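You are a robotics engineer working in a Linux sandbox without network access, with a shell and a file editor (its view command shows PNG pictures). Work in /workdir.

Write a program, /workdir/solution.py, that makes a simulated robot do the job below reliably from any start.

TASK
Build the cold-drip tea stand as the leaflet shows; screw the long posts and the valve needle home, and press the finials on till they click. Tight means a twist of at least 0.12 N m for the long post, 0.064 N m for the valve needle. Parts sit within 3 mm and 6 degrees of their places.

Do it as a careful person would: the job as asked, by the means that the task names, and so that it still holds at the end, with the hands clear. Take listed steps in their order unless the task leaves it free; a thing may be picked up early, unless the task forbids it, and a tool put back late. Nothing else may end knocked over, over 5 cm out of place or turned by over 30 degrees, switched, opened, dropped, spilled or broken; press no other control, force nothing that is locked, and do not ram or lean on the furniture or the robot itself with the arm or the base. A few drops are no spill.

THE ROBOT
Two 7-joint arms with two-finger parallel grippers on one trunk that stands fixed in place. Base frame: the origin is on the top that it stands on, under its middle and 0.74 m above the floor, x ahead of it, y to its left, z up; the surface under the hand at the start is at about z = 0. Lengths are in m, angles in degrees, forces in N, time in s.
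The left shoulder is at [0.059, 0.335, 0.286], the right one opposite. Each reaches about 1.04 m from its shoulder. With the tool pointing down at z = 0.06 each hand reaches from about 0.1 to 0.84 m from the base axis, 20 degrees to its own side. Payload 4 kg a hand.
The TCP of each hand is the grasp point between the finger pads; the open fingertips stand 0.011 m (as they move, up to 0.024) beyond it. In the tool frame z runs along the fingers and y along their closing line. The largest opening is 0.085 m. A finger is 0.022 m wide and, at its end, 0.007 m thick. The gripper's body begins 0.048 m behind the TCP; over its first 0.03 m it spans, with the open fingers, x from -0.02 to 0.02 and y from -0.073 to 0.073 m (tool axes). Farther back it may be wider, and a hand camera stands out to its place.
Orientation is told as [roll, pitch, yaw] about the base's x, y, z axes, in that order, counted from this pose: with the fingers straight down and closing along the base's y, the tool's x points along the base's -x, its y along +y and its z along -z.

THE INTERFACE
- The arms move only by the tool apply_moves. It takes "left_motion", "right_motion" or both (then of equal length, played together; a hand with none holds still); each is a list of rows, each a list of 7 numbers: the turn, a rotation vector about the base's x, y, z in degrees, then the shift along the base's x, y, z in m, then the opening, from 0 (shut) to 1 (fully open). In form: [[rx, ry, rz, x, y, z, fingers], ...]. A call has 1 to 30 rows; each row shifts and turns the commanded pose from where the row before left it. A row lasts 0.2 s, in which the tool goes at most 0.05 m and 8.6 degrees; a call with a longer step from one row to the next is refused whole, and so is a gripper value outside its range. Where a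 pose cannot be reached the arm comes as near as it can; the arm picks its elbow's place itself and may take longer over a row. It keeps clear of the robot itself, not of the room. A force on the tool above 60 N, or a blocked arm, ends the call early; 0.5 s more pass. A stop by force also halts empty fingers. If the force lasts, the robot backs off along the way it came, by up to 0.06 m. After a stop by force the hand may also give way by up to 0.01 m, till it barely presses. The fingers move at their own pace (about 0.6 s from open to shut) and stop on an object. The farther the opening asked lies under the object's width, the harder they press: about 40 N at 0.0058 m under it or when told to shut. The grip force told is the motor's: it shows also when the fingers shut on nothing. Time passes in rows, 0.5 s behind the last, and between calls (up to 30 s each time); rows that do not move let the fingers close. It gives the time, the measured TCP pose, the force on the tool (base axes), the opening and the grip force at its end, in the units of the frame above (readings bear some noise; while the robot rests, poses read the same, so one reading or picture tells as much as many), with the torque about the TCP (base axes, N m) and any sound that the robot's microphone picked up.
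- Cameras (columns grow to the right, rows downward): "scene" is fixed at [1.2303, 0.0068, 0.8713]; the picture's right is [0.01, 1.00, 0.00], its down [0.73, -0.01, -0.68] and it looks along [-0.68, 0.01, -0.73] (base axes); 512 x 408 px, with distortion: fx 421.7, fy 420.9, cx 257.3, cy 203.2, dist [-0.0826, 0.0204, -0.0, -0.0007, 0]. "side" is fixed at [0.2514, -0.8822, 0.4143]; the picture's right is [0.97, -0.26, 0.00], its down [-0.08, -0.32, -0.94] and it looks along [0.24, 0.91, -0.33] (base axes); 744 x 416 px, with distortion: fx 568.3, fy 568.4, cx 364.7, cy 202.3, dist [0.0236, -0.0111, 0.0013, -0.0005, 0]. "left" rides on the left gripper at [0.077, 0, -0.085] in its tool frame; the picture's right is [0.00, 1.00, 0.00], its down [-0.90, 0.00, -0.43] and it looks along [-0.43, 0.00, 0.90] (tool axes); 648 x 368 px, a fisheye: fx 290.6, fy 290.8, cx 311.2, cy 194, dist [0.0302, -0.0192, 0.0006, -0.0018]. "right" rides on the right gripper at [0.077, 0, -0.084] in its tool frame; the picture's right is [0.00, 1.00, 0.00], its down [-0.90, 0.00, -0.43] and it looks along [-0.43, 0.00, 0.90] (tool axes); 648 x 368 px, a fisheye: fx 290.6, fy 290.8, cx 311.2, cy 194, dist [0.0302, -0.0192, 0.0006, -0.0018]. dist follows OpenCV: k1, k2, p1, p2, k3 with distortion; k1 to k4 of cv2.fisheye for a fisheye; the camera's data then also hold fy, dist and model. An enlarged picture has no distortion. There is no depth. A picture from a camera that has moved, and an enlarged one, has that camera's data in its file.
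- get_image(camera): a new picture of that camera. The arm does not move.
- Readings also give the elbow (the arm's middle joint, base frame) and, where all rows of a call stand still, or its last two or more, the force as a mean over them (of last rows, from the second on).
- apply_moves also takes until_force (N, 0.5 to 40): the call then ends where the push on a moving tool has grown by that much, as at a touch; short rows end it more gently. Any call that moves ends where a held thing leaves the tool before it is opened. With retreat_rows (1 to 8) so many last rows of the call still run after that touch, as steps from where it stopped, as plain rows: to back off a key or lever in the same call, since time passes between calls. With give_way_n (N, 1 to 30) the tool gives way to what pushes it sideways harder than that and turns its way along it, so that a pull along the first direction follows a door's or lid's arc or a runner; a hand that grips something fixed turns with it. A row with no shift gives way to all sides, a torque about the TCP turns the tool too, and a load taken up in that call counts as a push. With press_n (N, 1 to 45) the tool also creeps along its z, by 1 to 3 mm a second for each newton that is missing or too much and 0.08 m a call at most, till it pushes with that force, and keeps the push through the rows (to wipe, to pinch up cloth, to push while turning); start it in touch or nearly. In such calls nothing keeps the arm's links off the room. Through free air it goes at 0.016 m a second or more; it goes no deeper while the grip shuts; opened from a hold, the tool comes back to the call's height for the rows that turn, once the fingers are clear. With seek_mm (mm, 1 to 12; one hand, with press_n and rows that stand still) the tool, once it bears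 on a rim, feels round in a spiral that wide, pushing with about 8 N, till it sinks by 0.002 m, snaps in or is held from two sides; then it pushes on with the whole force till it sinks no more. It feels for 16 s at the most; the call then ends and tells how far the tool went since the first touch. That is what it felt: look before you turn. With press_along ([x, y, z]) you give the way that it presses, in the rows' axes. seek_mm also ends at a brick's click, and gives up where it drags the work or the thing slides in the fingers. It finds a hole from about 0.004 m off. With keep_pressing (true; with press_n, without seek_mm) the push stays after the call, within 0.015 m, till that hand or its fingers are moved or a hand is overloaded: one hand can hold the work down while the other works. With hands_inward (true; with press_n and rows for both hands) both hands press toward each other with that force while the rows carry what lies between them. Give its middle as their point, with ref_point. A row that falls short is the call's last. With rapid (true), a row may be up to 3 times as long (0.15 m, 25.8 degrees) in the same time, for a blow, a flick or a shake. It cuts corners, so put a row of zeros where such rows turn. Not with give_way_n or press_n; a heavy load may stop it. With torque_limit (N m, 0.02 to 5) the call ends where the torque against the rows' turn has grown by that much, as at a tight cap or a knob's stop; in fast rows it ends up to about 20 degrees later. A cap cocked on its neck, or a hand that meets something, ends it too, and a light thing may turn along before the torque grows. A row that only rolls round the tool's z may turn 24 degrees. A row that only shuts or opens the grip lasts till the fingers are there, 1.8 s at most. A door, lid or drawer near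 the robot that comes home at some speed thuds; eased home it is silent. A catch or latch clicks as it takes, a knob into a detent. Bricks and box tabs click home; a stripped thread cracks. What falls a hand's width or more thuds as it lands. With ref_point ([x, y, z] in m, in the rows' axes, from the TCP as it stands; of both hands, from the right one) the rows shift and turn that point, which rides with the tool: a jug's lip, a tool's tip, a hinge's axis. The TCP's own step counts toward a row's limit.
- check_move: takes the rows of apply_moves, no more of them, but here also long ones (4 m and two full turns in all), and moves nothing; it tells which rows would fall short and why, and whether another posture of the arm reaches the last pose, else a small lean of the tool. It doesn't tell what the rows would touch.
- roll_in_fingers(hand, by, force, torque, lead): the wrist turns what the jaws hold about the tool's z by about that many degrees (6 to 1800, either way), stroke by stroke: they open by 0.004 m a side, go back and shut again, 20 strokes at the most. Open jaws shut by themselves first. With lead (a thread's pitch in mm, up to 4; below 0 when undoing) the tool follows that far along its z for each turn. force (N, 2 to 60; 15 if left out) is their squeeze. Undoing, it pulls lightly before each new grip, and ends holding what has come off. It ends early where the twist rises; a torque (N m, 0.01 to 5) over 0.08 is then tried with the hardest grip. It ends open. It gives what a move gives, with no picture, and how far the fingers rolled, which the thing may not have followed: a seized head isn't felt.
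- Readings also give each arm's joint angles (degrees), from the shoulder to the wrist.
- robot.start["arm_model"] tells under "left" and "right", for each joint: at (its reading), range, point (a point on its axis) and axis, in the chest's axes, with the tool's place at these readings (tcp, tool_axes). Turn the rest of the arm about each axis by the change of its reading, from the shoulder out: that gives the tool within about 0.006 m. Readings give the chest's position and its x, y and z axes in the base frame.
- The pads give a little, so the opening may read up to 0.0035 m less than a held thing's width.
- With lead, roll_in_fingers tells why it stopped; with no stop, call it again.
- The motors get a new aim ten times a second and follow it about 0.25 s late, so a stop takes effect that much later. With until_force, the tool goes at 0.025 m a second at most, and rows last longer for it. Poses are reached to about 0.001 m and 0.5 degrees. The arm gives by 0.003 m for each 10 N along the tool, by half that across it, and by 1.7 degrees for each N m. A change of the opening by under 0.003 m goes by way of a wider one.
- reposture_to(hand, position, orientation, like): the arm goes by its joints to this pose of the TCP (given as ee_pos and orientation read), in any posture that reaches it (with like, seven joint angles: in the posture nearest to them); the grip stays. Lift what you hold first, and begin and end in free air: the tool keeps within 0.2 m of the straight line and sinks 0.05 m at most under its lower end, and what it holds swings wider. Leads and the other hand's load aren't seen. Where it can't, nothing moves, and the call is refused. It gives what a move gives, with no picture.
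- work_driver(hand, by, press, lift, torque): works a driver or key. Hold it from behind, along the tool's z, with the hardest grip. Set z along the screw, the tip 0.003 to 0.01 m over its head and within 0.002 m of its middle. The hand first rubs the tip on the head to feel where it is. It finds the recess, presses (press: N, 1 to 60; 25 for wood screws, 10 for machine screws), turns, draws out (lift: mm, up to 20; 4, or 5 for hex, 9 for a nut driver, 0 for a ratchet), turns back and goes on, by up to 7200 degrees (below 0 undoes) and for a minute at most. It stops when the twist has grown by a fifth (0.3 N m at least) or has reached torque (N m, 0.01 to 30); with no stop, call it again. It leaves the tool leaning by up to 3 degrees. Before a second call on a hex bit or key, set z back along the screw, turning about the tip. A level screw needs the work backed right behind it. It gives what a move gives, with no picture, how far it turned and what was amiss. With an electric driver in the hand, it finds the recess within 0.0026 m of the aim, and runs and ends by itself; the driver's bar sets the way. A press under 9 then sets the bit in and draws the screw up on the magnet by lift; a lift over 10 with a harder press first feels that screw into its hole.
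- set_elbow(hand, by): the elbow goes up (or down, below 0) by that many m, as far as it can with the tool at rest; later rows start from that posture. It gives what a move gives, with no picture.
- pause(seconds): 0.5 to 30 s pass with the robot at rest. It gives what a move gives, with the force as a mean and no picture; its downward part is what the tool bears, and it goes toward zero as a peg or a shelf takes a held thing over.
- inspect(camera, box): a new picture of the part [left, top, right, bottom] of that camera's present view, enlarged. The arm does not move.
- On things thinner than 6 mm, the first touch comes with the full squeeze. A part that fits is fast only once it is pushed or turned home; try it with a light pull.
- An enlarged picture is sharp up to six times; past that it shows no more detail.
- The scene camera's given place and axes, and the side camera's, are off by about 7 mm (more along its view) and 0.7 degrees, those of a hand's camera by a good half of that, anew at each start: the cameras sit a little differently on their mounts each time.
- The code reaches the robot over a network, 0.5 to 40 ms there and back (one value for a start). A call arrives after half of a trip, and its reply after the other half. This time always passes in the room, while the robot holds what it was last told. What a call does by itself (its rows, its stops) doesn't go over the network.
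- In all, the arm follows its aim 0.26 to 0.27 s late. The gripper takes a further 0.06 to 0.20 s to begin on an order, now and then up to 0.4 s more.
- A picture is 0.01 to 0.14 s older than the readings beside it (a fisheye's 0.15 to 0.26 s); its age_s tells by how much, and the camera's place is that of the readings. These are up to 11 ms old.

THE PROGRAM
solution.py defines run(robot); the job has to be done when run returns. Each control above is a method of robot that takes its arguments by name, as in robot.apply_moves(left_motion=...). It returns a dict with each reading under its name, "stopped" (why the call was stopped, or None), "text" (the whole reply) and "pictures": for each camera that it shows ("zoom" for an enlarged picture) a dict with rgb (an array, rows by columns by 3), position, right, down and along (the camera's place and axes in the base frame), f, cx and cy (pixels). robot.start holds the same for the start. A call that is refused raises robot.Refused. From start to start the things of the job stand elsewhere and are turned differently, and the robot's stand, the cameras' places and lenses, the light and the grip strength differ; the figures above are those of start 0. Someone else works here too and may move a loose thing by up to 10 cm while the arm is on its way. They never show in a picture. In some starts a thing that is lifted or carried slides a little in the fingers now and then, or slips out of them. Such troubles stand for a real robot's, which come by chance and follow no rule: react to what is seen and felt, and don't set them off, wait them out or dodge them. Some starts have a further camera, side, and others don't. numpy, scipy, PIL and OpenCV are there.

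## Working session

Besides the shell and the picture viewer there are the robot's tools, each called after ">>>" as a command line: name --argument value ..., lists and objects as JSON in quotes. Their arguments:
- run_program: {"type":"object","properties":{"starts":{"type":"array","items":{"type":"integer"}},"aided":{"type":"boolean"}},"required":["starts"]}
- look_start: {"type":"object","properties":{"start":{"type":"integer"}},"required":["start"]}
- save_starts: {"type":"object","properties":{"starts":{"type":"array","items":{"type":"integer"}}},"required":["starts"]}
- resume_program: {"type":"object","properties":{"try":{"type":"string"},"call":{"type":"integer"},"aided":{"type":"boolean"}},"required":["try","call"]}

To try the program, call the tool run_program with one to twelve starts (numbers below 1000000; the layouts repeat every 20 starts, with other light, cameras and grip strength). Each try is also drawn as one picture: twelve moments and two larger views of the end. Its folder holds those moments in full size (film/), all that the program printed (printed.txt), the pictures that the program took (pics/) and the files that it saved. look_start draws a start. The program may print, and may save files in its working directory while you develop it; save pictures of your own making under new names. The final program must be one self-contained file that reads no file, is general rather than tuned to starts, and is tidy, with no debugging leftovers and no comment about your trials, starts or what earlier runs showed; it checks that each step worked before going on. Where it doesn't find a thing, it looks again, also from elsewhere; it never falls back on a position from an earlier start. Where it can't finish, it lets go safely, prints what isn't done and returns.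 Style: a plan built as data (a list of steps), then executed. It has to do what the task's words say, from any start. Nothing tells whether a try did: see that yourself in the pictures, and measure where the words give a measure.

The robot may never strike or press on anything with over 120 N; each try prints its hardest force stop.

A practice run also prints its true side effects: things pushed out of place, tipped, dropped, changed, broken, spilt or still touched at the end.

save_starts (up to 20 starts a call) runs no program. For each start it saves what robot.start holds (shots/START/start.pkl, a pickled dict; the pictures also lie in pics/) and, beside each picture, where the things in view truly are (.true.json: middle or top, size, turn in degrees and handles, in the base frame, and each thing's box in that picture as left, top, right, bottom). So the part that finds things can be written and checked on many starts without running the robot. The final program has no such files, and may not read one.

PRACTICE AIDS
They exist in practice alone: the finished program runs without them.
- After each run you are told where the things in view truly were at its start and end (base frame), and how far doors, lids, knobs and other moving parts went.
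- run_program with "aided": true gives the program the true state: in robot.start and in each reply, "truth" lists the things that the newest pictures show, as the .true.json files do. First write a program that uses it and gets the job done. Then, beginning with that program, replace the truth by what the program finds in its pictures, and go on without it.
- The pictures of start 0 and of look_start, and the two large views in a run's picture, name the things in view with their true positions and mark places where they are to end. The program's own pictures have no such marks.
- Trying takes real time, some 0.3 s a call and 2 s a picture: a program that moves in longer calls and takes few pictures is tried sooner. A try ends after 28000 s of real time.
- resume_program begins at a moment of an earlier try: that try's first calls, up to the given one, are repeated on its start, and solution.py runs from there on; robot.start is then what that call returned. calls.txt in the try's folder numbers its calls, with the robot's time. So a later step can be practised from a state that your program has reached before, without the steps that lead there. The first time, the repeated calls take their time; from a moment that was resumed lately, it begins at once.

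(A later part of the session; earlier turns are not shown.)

```bash
cd /workdir && wc -l src/*.py && cat src/m5_arm.py
```

```text
   100 src/m0_head.py
   190 src/m1_shapes.py
    90 src/m2_parts.py
    64 src/m2b_hand.py
   295 src/m3_vision.py
   281 src/m4_find.py
   236 src/m5_arm.py
   169 src/m6_ways.py
   217 src/m7_cell.py
   283 src/m8_handle.py
   359 src/m9_build.py
  2284 total
# ---------------------------------------------------------------- arms

FELL_SHORT = "it fell short"


class Kinematics:
    """One arm's joints, to foresee how it follows a path of its tool."""

    UPPER_ARM, FOREARM, HAND = 0.42, 0.315, 0.3095
    EASY_RANGE = np.radians([(-165, 165), (-20, 115), (-110, 110), (6, 141), (-120, 120), (12, 114), (-163, 163)])

    def __init__(self, start, hand):
        model = start["arm_model"][hand]
        chest = pose(np.array(start["chest axes"]).T, start["chest position"])
        self.zero = np.radians(model["at"])
        self.points = apply(chest, model["point"])
        self.shoulder = self.points[1]
        self.axes = unit(np.array(model["axis"]) @ chest[:3, :3].T)
        self.tool = chest @ pose(Rotation.from_matrix(np.array(model["tool_axes"]).T).as_matrix(), model["tcp"])
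        self.twists = np.zeros((7, 4, 4))
        self.twists[:, :3, :3] = np.cross(np.eye(3), self.axes[:, None])
        self.twists[:, :3, 3] = np.cross(self.points, self.axes)
        self.squares = self.twists @ self.twists

    def forward(self, joints):
        """The tool's pose, and a point on and the direction of each joint's axis."""
        q = (joints - self.zero)[:, None, None]
        links = np.eye(4) + np.sin(q) * self.twists + (1 - np.cos(q)) * self.squares
        for k in range(1, 7):
            links[k] = links[k - 1] @ links[k]
        points = np.einsum("kij,kj->ki", links[:, :3, :3], self.points) + links[:, :3, 3]
        return links[6] @ self.tool, points, np.einsum("kij,kj->ki", links[:, :3, :3], self.axes)

    def step(self, joints, goal):
        """The least change of the joints towards goal, and how far off the tool was."""
        tool, points, axes = self.forward(joints)
        spin = goal[:3, :3] @ tool[:3, :3].T
        error = np.r_[goal[:3, 3] - tool[:3, 3], 0.15 * (spin - spin.T)[[2, 0, 1], [1, 2, 0]]]
        slopes = np.c_[np.cross(axes, tool[:3, 3] - points), 0.3 * axes].T
        return slopes.T @ np.linalg.solve(slopes @ slopes.T + 1e-4 * np.eye(6), error), np.linalg.norm(error)

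    def trace(self, joints, path):
        """The joints at each pose of the path, or None if the arm would not get through."""
        low = np.minimum(self.EASY_RANGE[:, 0], joints - 0.02)
        high = np.maximum(self.EASY_RANGE[:, 1], joints + 0.02)
        postures = []
        for goal in path:
            for _ in range(4):
                change, error = self.step(joints, goal)
                joints = joints + change
                if error < 0.01:
                    break
            if error > 0.01 or np.any(joints < low) or np.any(joints > high):
                return None
            postures.append(joints)
        return postures

    def bones(self, joints):
        """Points along the arm's middle line, from the upper arm to the wrist."""
        chain = self.forward(joints)[1][2:6]
        return np.concatenate([np.linspace(a, b, 4)[1:] for a, b in itertools.pairwise(chain)])

    def strain(self, tool):
        """How hard it is for the arm to hold its tool so; infinite where it cannot."""
        to_wrist = tool[:3, 3] - self.HAND * tool[:3, 2] - self.shoulder
        span = np.linalg.norm(to_wrist)
        if not 0.26 < span < 0.727:
            return np.inf
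        out = to_wrist / span
        along = (self.UPPER_ARM ** 2 - self.FOREARM ** 2 + span ** 2) / (2 * span)
        elbow = along * out + np.sqrt(self.UPPER_ARM ** 2 - along ** 2) * unit(UP - out[2] * out)
        forearm, way = unit(to_wrist - elbow), tool[:3, 2]
        bend = angle(forearm, way)
        roll = angle(way - forearm * (way @ forearm), forearm * (elbow @ forearm) - elbow)
        spin = angle(tool[:3, 0], forearm - way * (way @ forearm))
        if not 14 < bend < 114 or roll > 115:
            return np.inf
        return (span + 25 * max(span - 0.68, 0.3 - span, 0) + max(bend - 104, 28 - bend, 0) / 8
                + max(roll - 60, 0) / 40 + max(spin - 125, 0) / 25)


class Arm:
    """One arm with its hand and camera; tool is the pose that it measures, aim the one it has with nothing pushing."""

    HOME_JOINTS = np.radians([-17, 16, 0, 72, 0, 92, 0])
    GIVE = 0.35 * MM  # how far the aim lies beyond the tool for each newton of a push

    def __init__(self, robot, hand):
        self.robot, self.hand = robot, hand
        self.side = 1 if hand == "left" else -1
        self.model, self.camera, self.lens = Kinematics(robot.start, hand), Camera(), robot.start["pictures"][hand]
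        self.read(robot.start)
        self.aim, self.opening = self.tool, WIDEST
        self.lens_pose = inverse(self.tool) @ camera_pose(self.lens)
        self.load = self.held = self.gripped_at = None
        self.clicked = False
        self.home = self.model.forward(self.HOME_JOINTS)[0]

    def call(self, control, **arguments):
        try:
            reply = getattr(self.robot, control)(**arguments)
        except self.robot.Refused as refusal:
            raise Trouble(f"the robot refused a call ({refusal})") from None
        self.clicked |= any(sound in str(reply.get("heard")) for sound in ("snap", "click"))
        return reply

    def read(self, reply):
        def reading(name):
            return reply[f"{self.hand}_{name}"]

        axes = Rotation.from_euler("xyz", reading("orientation"), degrees=True).as_matrix()
        self.tool = pose(axes, reading("ee_pos")) @ DOWN
        self.joints = np.radians(reading("joint angles"))
        self.width, self.force = reading("grip_width"), np.array(reading("force"))

    @property
    def azimuth(self):
        return heading(self.aim @ DOWN)

    @property
    def roll(self):
        """How far the wrist is rolled about the tool's z from the middle of its range, in degrees."""
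        return np.degrees(self.joints[6]) * np.sign(self.model.axes[6] @ self.model.tool[:3, 2])

    def cloud(self):
        return tool_cloud(self.width, self.load.shape, self.held) if self.load else tool_cloud(self.opening)

    def is_home(self):
        return distance(self.aim, self.home) < 5 * MM

    def motion(self, path):
        """The rows for a path, as the argument of apply_moves or check_move."""
        opening = min(self.opening / WIDEST, 1)
        return {f"{self.hand}_motion": [np.r_[turn_between(a, b), b[:3, 3] - a[:3, 3], opening].tolist()
                                        for a, b in itertools.pairwise([self.aim, *path])]}

    def can_follow(self, path):
        """Asks the robot whether it reaches every pose of the path."""
        every = len(path) // 29 + 1
        reply = self.call("check_move", **self.motion([*path[every - 1:-1:every], path[-1]]))
        return "fall short" not in reply["text"]

    def follow(self, path, **options):
        """Moves through the poses, one a row; returns why the robot stopped early, or None."""
        for first in range(0, len(path), 30):
            stopped = self.play(path[first:first + 30], **options)
            astray = distance(self.tool, self.aim) > 0.007 or np.linalg.norm(turn_between(self.tool, self.aim)) > 3
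            if astray and not stopped and "press_n" not in options:
                stopped = self.play(glide(self.aim, self.tool)[:30]) or FELL_SHORT
            if stopped:
                return stopped
        return None

    def play(self, path, **options):
        """The same for a path that takes one call."""
        reply = self.call("apply_moves", **self.motion(path), **options)
        self.read(reply)
        stopped = reply["stopped"]
        if stopped and "on the row's line" in stopped:
            self.aim = min(glide_through([self.aim, *path], 0.4 * MM), key=lambda p: distance(p, self.tool))
        elif stopped:
            self.aim = self.tool
        elif "press_n" in options:
            self.aim = moved(path[-1], UP * (self.tool[2, 3] - path[-1][2, 3] - self.GIVE * self.force[2]))
        else:
            self.aim = path[-1]
        if self.load and (self.width < 4 * MM or "left the tool" in str(stopped)):
            self.load.lose()
            self.load = None
            raise Trouble("it slipped out of the fingers")
        return stopped

    def travel(self, path, **options):
        """Follows a path through free air, and comes to rest."""
        stopped = self.follow([*path, path[-1]], **options)
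        if stopped and (stopped != FELL_SHORT or distance(self.tool, path[-1]) > 0.012):
            raise Trouble(f"the {self.hand} arm did not get through ({stopped})")
        self.aim = self.tool

    def rise_to(self, height):
        """Goes straight up to that height, or as far as the arm reaches."""
        path = glide(self.aim, moved(self.aim, UP * max(height - self.aim[2, 3], 0)), 0.01)
        while len(path) > 3 and self.model.trace(self.joints, path) is None:
            path.pop()
        if height > self.aim[2, 3]:
            self.travel(path)

    def creep(self, *goals, force=4.0, step=0.005):
        """Goes slowly through the goals till it feels a push; returns whether it did."""
        return bool(self.follow(glide_through([self.aim, *goals], step), until_force=force))

    def press(self, force, **options):
        """Pushes straight down with that force; returns why the robot stopped, or None."""
        return self.follow([self.aim] * 5, press_n=force, press_along=[0, 0, -1], **options)

    def twist(self, degrees, pace, force, torque):
        """Pushes along the tool and turns it clockwise; returns how far, and whether the torque was reached."""
        start = self.tool
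        path = [self.aim @ turn("z", max(a, 0)) for a in np.arange(-3 * pace, degrees + 0.1, pace)[:30]]
        stopped = self.follow(path, press_n=force, torque_limit=torque)
        return (heading(inverse(start) @ self.tool) + 60) % 360 - 60, "torque grew" in str(stopped)

    def grip(self, part):
        """Shuts the fingers; returns whether they hold the part, else opens them again."""
        opening, self.opening = self.opening, 0.0
        self.follow([self.aim] * 2)
        if abs(self.width - part.width + MM) < 4 * MM:
            self.load, self.gripped_at = part, self.tool
        else:
            self.let_go(opening)
        return self.load is part

    def let_go(self, opening=None):
        """Opens the fingers, and eases any push of the arm."""
        self.load, self.opening = None, opening or min(self.width + 0.012, WIDEST)
        self.follow([self.tool] * 2)
        self.aim = self.tool

    def unwind(self):
        """At home, brings the elbow and the wrist back to the middle of their ranges."""
        if np.abs(self.joints - self.HOME_JOINTS).max() > np.radians(20):
            angles = Rotation.from_matrix((self.home @ DOWN)[:3, :3]).as_euler("xyz", degrees=True)
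            self.read(self.call("reposture_to", hand=self.hand, position=self.home[:3, 3].tolist(),
                                orientation=angles.tolist(), like=np.degrees(self.HOME_JOINTS).tolist()))
            self.aim = self.tool

    def look(self, point, radius):
        """An enlarged picture of what lies within radius of the point."""
        seen = apply(inverse(self.tool @ self.lens_pose), point)
        focal, size = self.lens["f"], np.array(self.lens["rgb"].shape[1::-1])
        half = np.clip(focal * np.arctan(radius / np.linalg.norm(seen)), 60, 200)
        centre = unit(seen[:2]) * np.radians(angle(seen, UP)) * focal + [self.lens["cx"], self.lens["cy"]]
        centre = np.clip(centre, [half, 30], size - [half, 30])
        extent = np.minimum(half, np.minimum(centre, size - centre))
        reply = self.call("inspect", camera=self.hand, box=np.r_[centre - extent, centre + extent].tolist())
        return View(reply["pictures"]["zoom"], self.camera, self.tool, self.width)
```

```bash
cd /workdir && cat src/m7_cell.py
```

```text
# ---------------------------------------------------------------- the work place

SEARCH_ORDER = ("plinth", "shelf", "dripper", "spreader", "needle", "coaster", "long post", "beaker", "lid",
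                "short post", "strainer", "tank", "finial")
FAR_STATIONS = ((0.4, -90), (0.29, 0), (0.31, 90))
NEAR_STATIONS = ((0.17, 90), (0.17, 0), (0.17, -90))
STUDY_STATIONS = ((0.2, 0), (0.21, 70, 25), (0.21, 170, 25))


class Bench:
    """What is known of the work place, and how the arms get about in it and look at it."""

    def __init__(self, robot):
        self.arms = [Arm(robot, hand) for hand in HANDS]
        self.table = self.leaflet = None
        self.loose, self.built = [], []
        self.fixtures = [Thing("mast", np.eye(4)),
                         *(Thing("pillar", shift(*arm.model.shoulder[:2])) for arm in self.arms)]

    def things(self):
        """All that is known to stand on the table."""
        carried = [arm.load for arm in self.arms]
        return [t for t in (self.leaflet, *self.loose, *self.built, *self.fixtures)
                if t and t.score and t not in carried]

    def near(self, part, reach):
        """The loose parts within reach of the part, which is the first of them."""
        gaps = {thing: np.linalg.norm(thing.middle - part.middle) for thing in self.loose if thing.score}
        return sorted((thing for thing in gaps if gaps[thing] < reach), key=gaps.get)

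    def room(self, arm, without=None, others_home=True, slack=0.0):
        """What the arm has to keep clear of."""
        things = [t for t in self.things() if t is not without] + (self.table.things if self.table else [])
        for other in self.arms:
            if other is not arm:
                joints = other.HOME_JOINTS if others_home else other.joints
                hand = apply(other.model.forward(joints)[0], thinned(hand_cloud(85)[:, :3], 0.07))
                things += [Thing("joint", shift(*p), margin=0.01) for p in (*other.model.bones(joints), *hand)]
        return Room(things, slack)

    def move(self, arm, goal, then=()):
        """Takes the arm to goal by a free way, if there is one from which it can go on through the poses then."""
        room = self.room(arm, others_home=False)
        route = room.route(arm.model, arm.joints, arm.aim, goal, arm.cloud(), then, arm.can_follow)
        if route:
            arm.travel(route[0])
        return bool(route)

    def park(self, arm):
        """Takes the arm home, where it is clear of the work."""
        goals = [arm.home @ turn("z", spin) for spin in (0, 90, -90, 180)]
        if not arm.is_home() and not any(self.move(arm, goal) for goal in goals):
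            arm.creep(moved(arm.aim, UP * 0.05))
            if not any(self.move(arm, goal) for goal in goals):
                raise Trouble(f"the {arm.hand} arm finds no way home")
        arm.unwind()

    def make_way_for(self, arm):
        for other in self.arms:
            if other is not arm:
                self.park(other)

    def view(self, arm, target, radius, tools):
        """A picture of the target from the best of the tool's poses, or None if the arm gets to none."""
        room, cloud = self.room(arm), arm.cloud() + [0, 0, 0, 0.015]
        options = cheapest(tools, lambda tool: room.crowding([tool], cloud))
        for _, tool in itertools.islice(options, 12):
            self.make_way_for(arm)
            if self.move(arm, tool):
                return arm.look(target, radius)
        return None

    def views(self, arm, target, radius, stations, azimuth):
        """Pictures of the target from those of the stations (distance, turn, slant) that the arm gets to."""
        views = (self.view(arm, target, radius, viewpoints(arm, target, azimuth, *station)) for station in stations)
        return [view for view in views if view]

    def overview(self, round_):
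        """Pictures of the whole work area, taken from other places in each round."""
        views = []
        for arm in sorted(self.arms, key=Arm.is_home):
            arm.opening = WIDEST if arm.aim[2, 3] > 0.3 else arm.opening
            azimuth, y = ((180, 0.18), (20, 0.12), (100, 0.26))[round_]
            for x in (0.2, 0.46, 0.72):
                views += self.views(arm, np.array([x, y * arm.side, 0]), 1.0, [(0.445, 0)], azimuth * arm.side)
        return views

    def get_bearings(self, names):
        """Finds the mat, the leaflet and the plinth, calibrates the hands' cameras on it, and finds the parts."""
        for arm in self.arms:
            arm.rise_to(0.37)
        views = []
        for round_ in range(3):
            views += self.overview(round_)
            for arm in self.arms:
                arm.camera.mat_colour = mat_colour([view for view in views if view.camera is arm.camera])
            self.table, self.leaflet = Table(views), find_leaflet(views)
            place, score = self.search(views, *WORK_AREA, step=0.006).find("plinth", reach=0.02)
            plinth = Thing("plinth", place)
            if self.leaflet and score > 0.15 and all(self.calibrate_on(arm, plinth, FAR_STATIONS) for arm in self.arms):
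                break
        else:
            raise Trouble("the plinth or the leaflet is not to be seen")
        for view in views:
            view.mask_hand()
        self.table, self.leaflet = Table(views), find_leaflet(views) or self.leaflet
        self.loose = [plinth, *(Thing(name, score=0.0) for name in names if name != "plinth")]
        self.take_stock(views)
        for part in self.loose:
            if part.score > SURE and part.tilt < 6 and part.name != "finial":
                part.known = True
                if part.name == "needle":
                    self.fixtures.append(Thing("holder", standing(part.pose[:3, 3])))

    def calibrate_on(self, arm, plinth, stations):
        """Learns how the arm's camera sits on its mount; returns whether it saw the plinth well enough."""
        views = self.views(arm, plinth.pose[:3, 3], 0.14, stations, heading(arm.home @ DOWN))
        if len(views) < 2:
            return False
        place = calibrate(arm.camera, views, best_shift(plinth.shape, views[:1], plinth.pose, np.eye(3), 0.02))
        if place is not None:
            plinth.pose = place
        return place is not None

    def search(self, views, low, high, step=0.004, known=()):
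        """A search of that region, which leaves out the leaflet, the stand and the known things."""
        search = Search(views, self.table, low, high, step, [(t.shape, t.pose) for t in self.built])
        for thing in filter(None, (self.leaflet, *self.built, *known)):
            search.claim(thing)
        return search

    def take_stock(self, views=()):
        """Finds the loose parts that are lost or were moved, looking from more and more places."""
        views = list(views)
        for round_ in range(3):
            if round_ or not views:
                views += self.overview(round_)
            lost = [part for part in self.loose
                    if round_ == 2 or part.score <= SURE or colour_fit(part.shape, views, part.pose) < 0.15]
            search = self.search(views, *WORK_AREA, known=[part for part in self.loose if part not in lost])
            search.assign(sorted(lost, key=lambda part: SEARCH_ORDER.index(part.name)), 0.5 * SURE)
            for part in lost:
                if 0 < part.score <= (SURE if part.tilt < 6 else PLAIN):
                    self.study(part)
            if all(part.score for part in self.loose):
                return

    def study(self, part):
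        """Looks at a part closely from three sides to tell how it lies, or that it is gone."""
        views = []
        for arm in sorted(self.arms, key=lambda arm: np.linalg.norm(arm.model.shoulder - part.middle)
                          + 0.3 * arm.is_home()):
            if len(views) < 2:
                views += self.views(arm, part.middle, part.shape.reach + 0.04, STUDY_STATIONS, arm.azimuth)
        others = [thing for thing in self.loose if thing is not part and thing.score > SURE]
        spot, half = part.middle[:2], max(0.04, part.shape.reach)
        part.lose()
        if views:
            place, score = self.search(views, spot - half, spot + half, 0.002, others).study(part.name)
            if score > SURE:
                part.pose, part.score, part.known = place, score, True

    def confirm(self, arm, part):
        """Measures a part's place from just above it; returns whether it is there."""
        view = arm.look(part.middle, part.shape.reach + 0.02)
        screens = [(t.shape, t.pose) for t in self.things()
                   if t is not part and t.name in GRIPS and np.linalg.norm(t.middle - part.middle) < 0.2]
        give = 0 if part.tilt < 1 else 3
        place = best_shift(part.shape, [view], part.pose, np.eye(3), 0.008, screens)
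        fit = fit_pose(part.shape, [view], place, [2, 2, 0.3, give, give, 2], screens=screens,
                       spreads=(2, 1.5, 1, 0.6, 0.4))
        part.known = certainty(part.shape, [view], fit) > SURE
        if part.known:
            part.pose = fit.place
        return part.known

    def candidates(self, name):
        """The loose parts of that kind of which it is clear how they lie."""
        parts = [part for part in self.loose if part.name == name]
        for last in (False, True):
            if not all(part.score for part in parts):
                self.take_stock()
            for part in parts:
                if part.score and not any(twin.known for twin in parts):
                    self.study(part)
            known = [part for part in parts if part.known]
            if known and (last or all(part.score for part in parts)):
                return known
        raise Trouble("it is not to be seen")

    def free_spots(self, part, lie, suits):
        """Some places on the bare mat where the part could be set down with the axes lie: (cost, pose)."""
        lie = settled(part.shape, lie @ shift(*-part.shape.middle), MAT_TOP)
        room = Room([thing for thing in self.things() if thing is not part])
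        body = apply(lie, part.shape.hull)
        cloud = np.c_[body, np.full(len(body), 0.008 if part.name == "plinth" else 0.018)]
        rim = cv2.convexHull(np.float32(body[:, :2]))
        under = cells(body.min(0)[:2] - 0.004, body.max(0)[:2] + 0.004, 0.003).reshape(-1, 2)
        under = at_height(under[[cv2.pointPolygonTest(rim, tuple(p), True) > -0.004 for p in under]], MAT_TOP + MM)

        def blocked(place):
            points = apply(place, under)
            own = part.shape.gap(apply(inverse(part.pose), points)) < 0.012
            return 0 if np.all(self.table.is_bare(points[:, :2]) | own) else np.inf

        spots = cells(*WORK_AREA, 0.015).reshape(-1, 2)
        spots = spots[self.table.inset(spots) > 0.02]
        yaws = range(0, 360 if lie[2, 2] < 0.9 else 180 if part.name in OBLONG else 1, 15)
        options = [(8 * np.linalg.norm(spot - [0.42, 0]), standing([*spot, 0], yaw)) for spot in spots for yaw in yaws]
        found = []
        for cost, place in cheapest(options, blocked, lambda place: 2 * room.crowding([place], cloud)):
            fresh = all(distance(place, other) > 0.04 or angle(place[:3, 0], other[:3, 0]) > 25 for _, other in found)
            if fresh and suits(place @ lie):
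                found.append((cost, place))
            if len(found) == (8 if len(yaws) == 1 else 20):
                break
        return [(cost, place @ lie) for cost, place in found]
```

```bash
cd /workdir && cat src/m8_handle.py
```

```text
# ---------------------------------------------------------------- handling parts

UPRIGHT_TILTS = (0, 10, -10, 20, -20, 30, -30)
STEEP_TILTS = (40, -40, 50, -50, 60, -60, 70, -70)
LYING_TILTS = (50, -50, 70, -70, 90, -90, 110, -110, 135, -135)
SET_DOWN_RISE = 0.04
GRASP_SLACK = 2 * MM  # how far a real grasp may differ from the planned one


def ways_to_lie(part):
    """The axes with which the part may be set down, each with the hand's leans from the part's axis.

    The plinth is held by its low ring, for which the hand leans as little as it can.
    """
    if part.name == "plinth":
        return [(np.eye(4), (tilt, -tilt)) for tilt in (0, 5, 10)]
    lying = [(turn("y", tilt), LYING_TILTS) for tilt in (90, -90) if part.tilt > 45]
    return [(np.eye(4), UPRIGHT_TILTS + STEEP_TILTS), *lying]


def hovers(tool, rise):
    """Poses above a seat, (cost, pose); those aside from it let the camera see past the held part."""
    back = -unit(tool[:3, 0] * [1, 1, 0])
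    return [(cost, moved(tool, UP * rise + back * aside)) for cost, aside in ((0, 0.04), (0.5, 0.02), (1.2, 0))]


def upright(place, position):
    """The pose at that position, turned the least so that its z is vertical."""
    lean = unit(np.cross(place[:3, 2], UP)) * np.radians(angle(place[:3, 2], UP))
    return nudged(place, np.r_[position - place[:3, 3], lean])


def spun(targets, name):
    """The targets, (cost, pose), in all turns about the vertical that make no difference to the part."""
    return [(cost, place @ turn("z", spin)) for cost, place in targets
            for spin in range(0, 360, 360 if place[2, 2] < 0.9 else 180 if name in OBLONG else 15)]


def anywhere(place):
    return True


class Handler(Bench):
    """Picks parts up, carries them and sets them down."""

    def placings(self, arm, room, part, held, targets, rise):
        """Yields (cost, (tool pose, hover pose)) with which the arm could put the part on one of the targets."""
        hands = np.concatenate([tool_cloud(part.width), tool_cloud(part.width + 0.012)])
        loaded = tool_cloud(part.width, part.shape, held) + [0, 0, 0, 3 * MM]
        tools = [(cost, place @ inverse(held)) for cost, place in targets]
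        tools = [(cost + arm.model.strain(tool) + min(arm.model.strain(moved(tool, UP * STANDOFF)), 4) / 2, tool)
                 for cost, tool in tools]
        options = [(cost + extra + arm.model.strain(hover), (tool, hover))
                   for cost, tool in tools if cost < np.inf for extra, hover in hovers(tool, rise)]
        return cheapest(options, lambda o: room.crowding([o[0], moved(o[0], UP * rise / 2)], hands),
                        lambda o: room.crowding([moved(o[0], UP * rise), o[1]], loaded))

    def way_to_place(self, arm, room, joints, start, part, held, targets, rise, accept=None):
        """The way on which the arm can carry the part from start to above a target, and the tool's pose there."""
        cloud = tool_cloud(part.width, part.shape, held)
        best = itertools.islice(self.placings(arm, room, part, held, targets, rise), 24)
        best = sorted(best, key=lambda b: b[0] + np.linalg.norm(turn_between(start, b[1][0])) / 300)
        for _, (tool, hover) in best[:10]:
            route = room.route(arm.model, joints, start, hover, cloud, column(tool, rise), accept)
            if route:
                return route[0], tool
        return None

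    def way_for_load(self, arm, targets, rise):
        """The same for what the arm holds now."""
        return self.way_to_place(arm, self.room(arm, slack=GRASP_SLACK), arm.joints, arm.aim, arm.load, arm.held,
                                 targets, rise, arm.can_follow)

    def choose_grasp(self, parts, tilts, targets, rise):
        """The best (arm, part, grasp) for taking one of the parts to one of the targets, or None."""
        rooms = {(arm, part): self.room(arm, without=part) for arm in self.arms for part in parts}
        options, placing_costs, dead_ends = [], {}, Counter()
        for part in parts if targets else ():
            for cost, grasp in grasps(part, tilts, targets[0][1][2, :3], self.table):
                options += [(cost + arm.model.strain(grasp.tool) + arm.model.strain(moved(grasp.tool, UP * STANDOFF))
                             + np.linalg.norm(turn_between(arm.aim, grasp.tool)) / 300 + 0.3 * arm.is_home(),
                             (arm, part, grasp))
                            for arm in self.arms]

        def picking(option):
            arm, part, grasp = option
            cloud, poses = tool_cloud(grasp.opening), column(grasp.tool, STANDOFF)
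            if dead_ends[arm, grasp.tilt] > 3:
                return np.inf
            if min(part.shape.gap(apply(inverse(part.pose) @ p, cloud[:, :3])).min() for p in poses) < 0:
                return np.inf
            return rooms[arm, part].crowding(poses, cloud)

        def placing(option):
            arm, part, grasp = option
            key = (arm, grasp.tilt, *np.round(grasp.held[:3, 3] / 0.002))
            if key not in placing_costs:
                best = self.placings(arm, rooms[arm, part], part, grasp.held, targets, rise)
                placing_costs[key] = next(best, (np.inf,))[0]
            return placing_costs[key]

        def leads_there(arm, part, grasp, joints, start):
            above, down = moved(grasp.tool, UP * STANDOFF), column(grasp.tool, STANDOFF)
            route = self.room(arm).route(arm.model, joints, start, above, tool_cloud(grasp.opening), down + down[::-1])
            return route and self.way_to_place(arm, rooms[arm, part], route[1], above, part, grasp.held, targets, rise)

        for _, (arm, part, grasp) in itertools.islice(cheapest(options, placing, picking), 24):
            if leads_there(arm, part, grasp, arm.joints, arm.aim):
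                return arm, part, grasp
            if not arm.is_home() and leads_there(arm, part, grasp, arm.HOME_JOINTS, arm.home):
                return arm, part, replace(grasp, from_home=True)
            dead_ends[arm, grasp.tilt] += 1
        return None

    def take_hold(self, arm, part, grasp):
        """Closes the fingers on the part; returns False where a closer look calls for another grasp."""
        self.make_way_for(arm)
        if grasp.from_home:
            self.park(arm)
        arm.opening, spin = grasp.opening, inverse(part.pose) @ grasp.place
        if not self.move(arm, moved(grasp.tool, UP * STANDOFF), column(grasp.tool, STANDOFF)):
            self.park(arm)
            raise Trouble("there is no way to it")
        if not self.confirm(arm, part):
            return False
        tool = part.pose @ spin @ inverse(grasp.held)
        if self.room(arm, without=part).crowding(column(tool, STANDOFF), tool_cloud(grasp.opening)) == np.inf:
            return False
        arm.clicked = False
        if arm.creep(moved(tool, UP * 0.04), tool) and arm.tool[2, 3] > tool[2, 3] + 2.5 * MM:
            self.back_off(arm, part)
            raise Trouble("the fingers met something")
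        if not arm.grip(part):
            arm.rise_to(tool[2, 3] + STANDOFF)
            part.known = False
            raise Trouble("the fingers did not close on it")
        arm.held = inverse(arm.tool) @ part.pose @ spin
        arm.held[1, 3] -= apply(arm.held, part.waist)[1]
        return True

    def back_off(self, arm, part):
        """After the fingers met something on their way to the part: notes a low peg, and finds all near it anew."""
        for side in (-1, 1):
            tip = apply(arm.tool, [0, side * (arm.width / 2 + 4 * MM), fingertip(arm.width)])
            if tip[2] < MAT_TOP + 0.016:
                self.fixtures.append(Thing("peg", shift(*tip) @ shift(z=-0.012), margin=0.0))
        arm.rise_to(arm.aim[2, 3] + STANDOFF)
        self.park(arm)
        for thing in self.near(part, 0.2):
            thing.lose()
        self.take_stock()

    def pick(self, arm, part, grasp):
        """Takes the part and lifts it; returns False where a closer look calls for another grasp."""
        if not self.take_hold(arm, part, grasp):
            return False
        if part.name == "shelf" and 1.5 * MAT_TOP < part.pose[2, 3] < 3 * MAT_TOP:
            self.fixtures.append(Thing("rails", moved(part.pose, -UP * 0.01), part.shape, margin=0.0))
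        elif part.name == "long post" and part.tilt < 10 and part.pose[2, 3] < 2 * MAT_TOP:
            self.fixtures.append(Thing("peg", part.pose))
        clear = moved(arm.aim, UP * (0.012 + max(MAT_TOP - apply(part.pose, part.shape.hull)[:, 2].min(), 0)))
        inward = self.room_inward(arm, clear)
        arm.travel(glide(arm.aim, clear, 0.004)
                   + glide_through([clear, moved(clear, inward), moved(arm.aim, inward + UP * STANDOFF)], 0.02))
        return True

    def room_inward(self, arm, start):
        """A free shift that takes the load off the table's edge, or the heavy plinth nearer to the shoulder."""
        room, cloud = self.room(arm), arm.cloud() + [0, 0, 0, 4 * MM]
        way, length = self.table.off_the_brink(arm.load.middle[:2])
        if arm.load.name == "plinth":
            way = (arm.model.shoulder - start[:3, 3]) * [1, 1, 0]
            length = np.linalg.norm(way) - 0.6

        def is_free(offset):
            poses = column(moved(start, offset), STANDOFF)[::-1]
            return room.crowding(poses, cloud) < np.inf and arm.model.trace(arm.joints, poses)

        return [np.zeros(3), *itertools.takewhile(is_free, np.outer(np.arange(0.01, length, 0.01), unit(way)))][-1]

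    def hover(self, arm, targets, rise):
        """Carries the load near one of the targets and measures it there; returns that target and the picture."""
        shape = arm.load.shape
        for _ in range(2):
            held, way = arm.held, self.way_for_load(arm, targets, rise)
            if not way:
                raise Trouble("there is no way to its place")
            arm.travel(way[0])
            target = way[1] @ held
            view = arm.look(apply(target, shape.middle) + UP * rise / 2, max(0.11, shape.reach + 0.02))
            self.measure_load(arm, view)
            if distance(held, arm.held) < 0.005 and angle(held[:3, 2], arm.held[:3, 2]) < 5:
                break
        return target, view

    def measure_load(self, arm, view):
        """Measures how the load sits in the fingers, where it may have slid down or swung."""
        shape, believed, across = arm.load.shape, arm.tool @ arm.held, arm.tool[:3, 1]
        pads = arm.tool @ shift(z=fingertip(arm.width) - 0.012)
        whole = edges_in_view(view, shape, believed).distinct_length().sum() + 0.04

        def trial(swing, slide, doubt):
            """The best fit after that swing and up to that slide, and how much speaks for it."""
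            start = moved(pads @ turn("y", swing) @ inverse(pads) @ believed, -UP * slide / 2)
            start = best_shift(shape, [view], start, (UP * slide / 0.036, across / 8), 0.018)
            fit = fit_pose(shape, [view], start, [1, 1, 2 if slide else 1, 0.7, 3 if swing else 1, 0.5],
                           pads, spreads=(2, 1.5, 1, 0.6, 0.4))
            aside = apply(fit.place - start, arm.load.waist)[:2]
            return fit.evidence / whole - doubt - np.sum((aside / 0.006) ** 2), fit

        trials = [trial(0, 0, 0)]
        if trials[0][0] < 0.35:
            trials += [trial(0, 0.012, 0.08), trial(0, 0.036, 0.1)]
        if max(merit for merit, _ in trials) < 0.22 and shape.reach > 0.02:
            trials += [trial(swing * way, 0.036, 0.2) for swing in (6, 12, 19, 27, 36, 46, 58) for way in (1, -1)]
        _, fit = max(trials, key=lambda trial: trial[0])
        if fit.quality > 0.45:
            arm.held = inverse(arm.tool) @ fit.place

    def set_down(self, arm, targets):
        """Sets the load down on one of the targets on the mat."""
        part = arm.load
        target, _ = self.hover(arm, targets, SET_DOWN_RISE)
        tool = target @ inverse(arm.held)
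        arm.creep(moved(tool, UP * SET_DOWN_RISE))
        part.pose = settled(part.shape, moved(target, self.lower(arm, tool) - tool[:3, 3]), MAT_TOP)
        part.known = part.tilt < 6 and part.name != "finial"

    def lower(self, arm, tool):
        """Lowers the load till it rests, about where the hand is at that pose; returns where the hand let go."""
        weight = max(-arm.force[2], 0)
        if not arm.creep(moved(tool, UP * 0.008)):
            arm.creep(moved(tool, -UP * 0.012), force=weight + 3, step=0.002)
        position = arm.tool[:3, 3]
        arm.let_go()
        arm.rise_to(position[2] + STANDOFF)
        return position

    def put_back(self, arm):
        """Sets the load down on the mat in whatever way its grasp allows, or else where it was taken from."""
        part, above = arm.load, moved(arm.gripped_at, UP * STANDOFF)
        for lie, _ in ways_to_lie(part):
            spots = spun(self.free_spots(part, lie, anywhere), part.name)
            if self.way_for_load(arm, spots, SET_DOWN_RISE):
                return self.set_down(arm, spots)
        if distance(arm.aim, arm.gripped_at) > STANDOFF and not self.move(arm, above):
            raise Trouble("there is no place to set it down")
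        part.pose, part.known = arm.gripped_at @ arm.held, False
        self.lower(arm, arm.gripped_at)

    def reposition(self, part, suits=anywhere):
        """Moves the part to where it is easier to take; if it has proved to be hemmed in, a neighbour instead."""
        neighbours = self.near(part, 0.09)[1:] if part.hemmed_in else []
        part.hemmed_in = not (self.move_part(part, suits) or any(self.move_part(other) for other in neighbours))
        if part.hemmed_in:
            for arm in self.arms:
                self.park(arm)
            part.known = False
            raise Trouble("no hand can take it")

    def move_part(self, part, suits=anywhere):
        """Sets the part down in the middle of the mat: upright, or else on its side, ready to be stood up.

        Returns whether there is a grasp for that.
        """
        room = self.room(self.arms[0], without=part)

        def can_be_raised(place):
            if distance(place, part.pose) < 0.04 and angle(place[:3, 2], part.pose[:3, 2]) < 25:
                return False
            return any(min(arm.model.strain(grasp.tool) + arm.model.strain(moved(grasp.tool, UP * STANDOFF))
                           for arm in self.arms) < 3
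                       and room.crowding(column(grasp.tool, STANDOFF), tool_cloud(grasp.opening) + [0, 0, 0, MM]) < 9
                       for _, grasp in grasps(Thing(part.name, place), (50, -50, 60), UP, self.table))

        for lie, tilts in ways_to_lie(part):
            spots = spun(self.free_spots(part, lie, suits if lie[2, 2] > 0.9 else can_be_raised), part.name)
            choice = self.choose_grasp([part], tilts, spots, SET_DOWN_RISE)
            if choice:
                if self.pick(*choice):
                    self.set_down(choice[0], spots)
                return True
        return False
```

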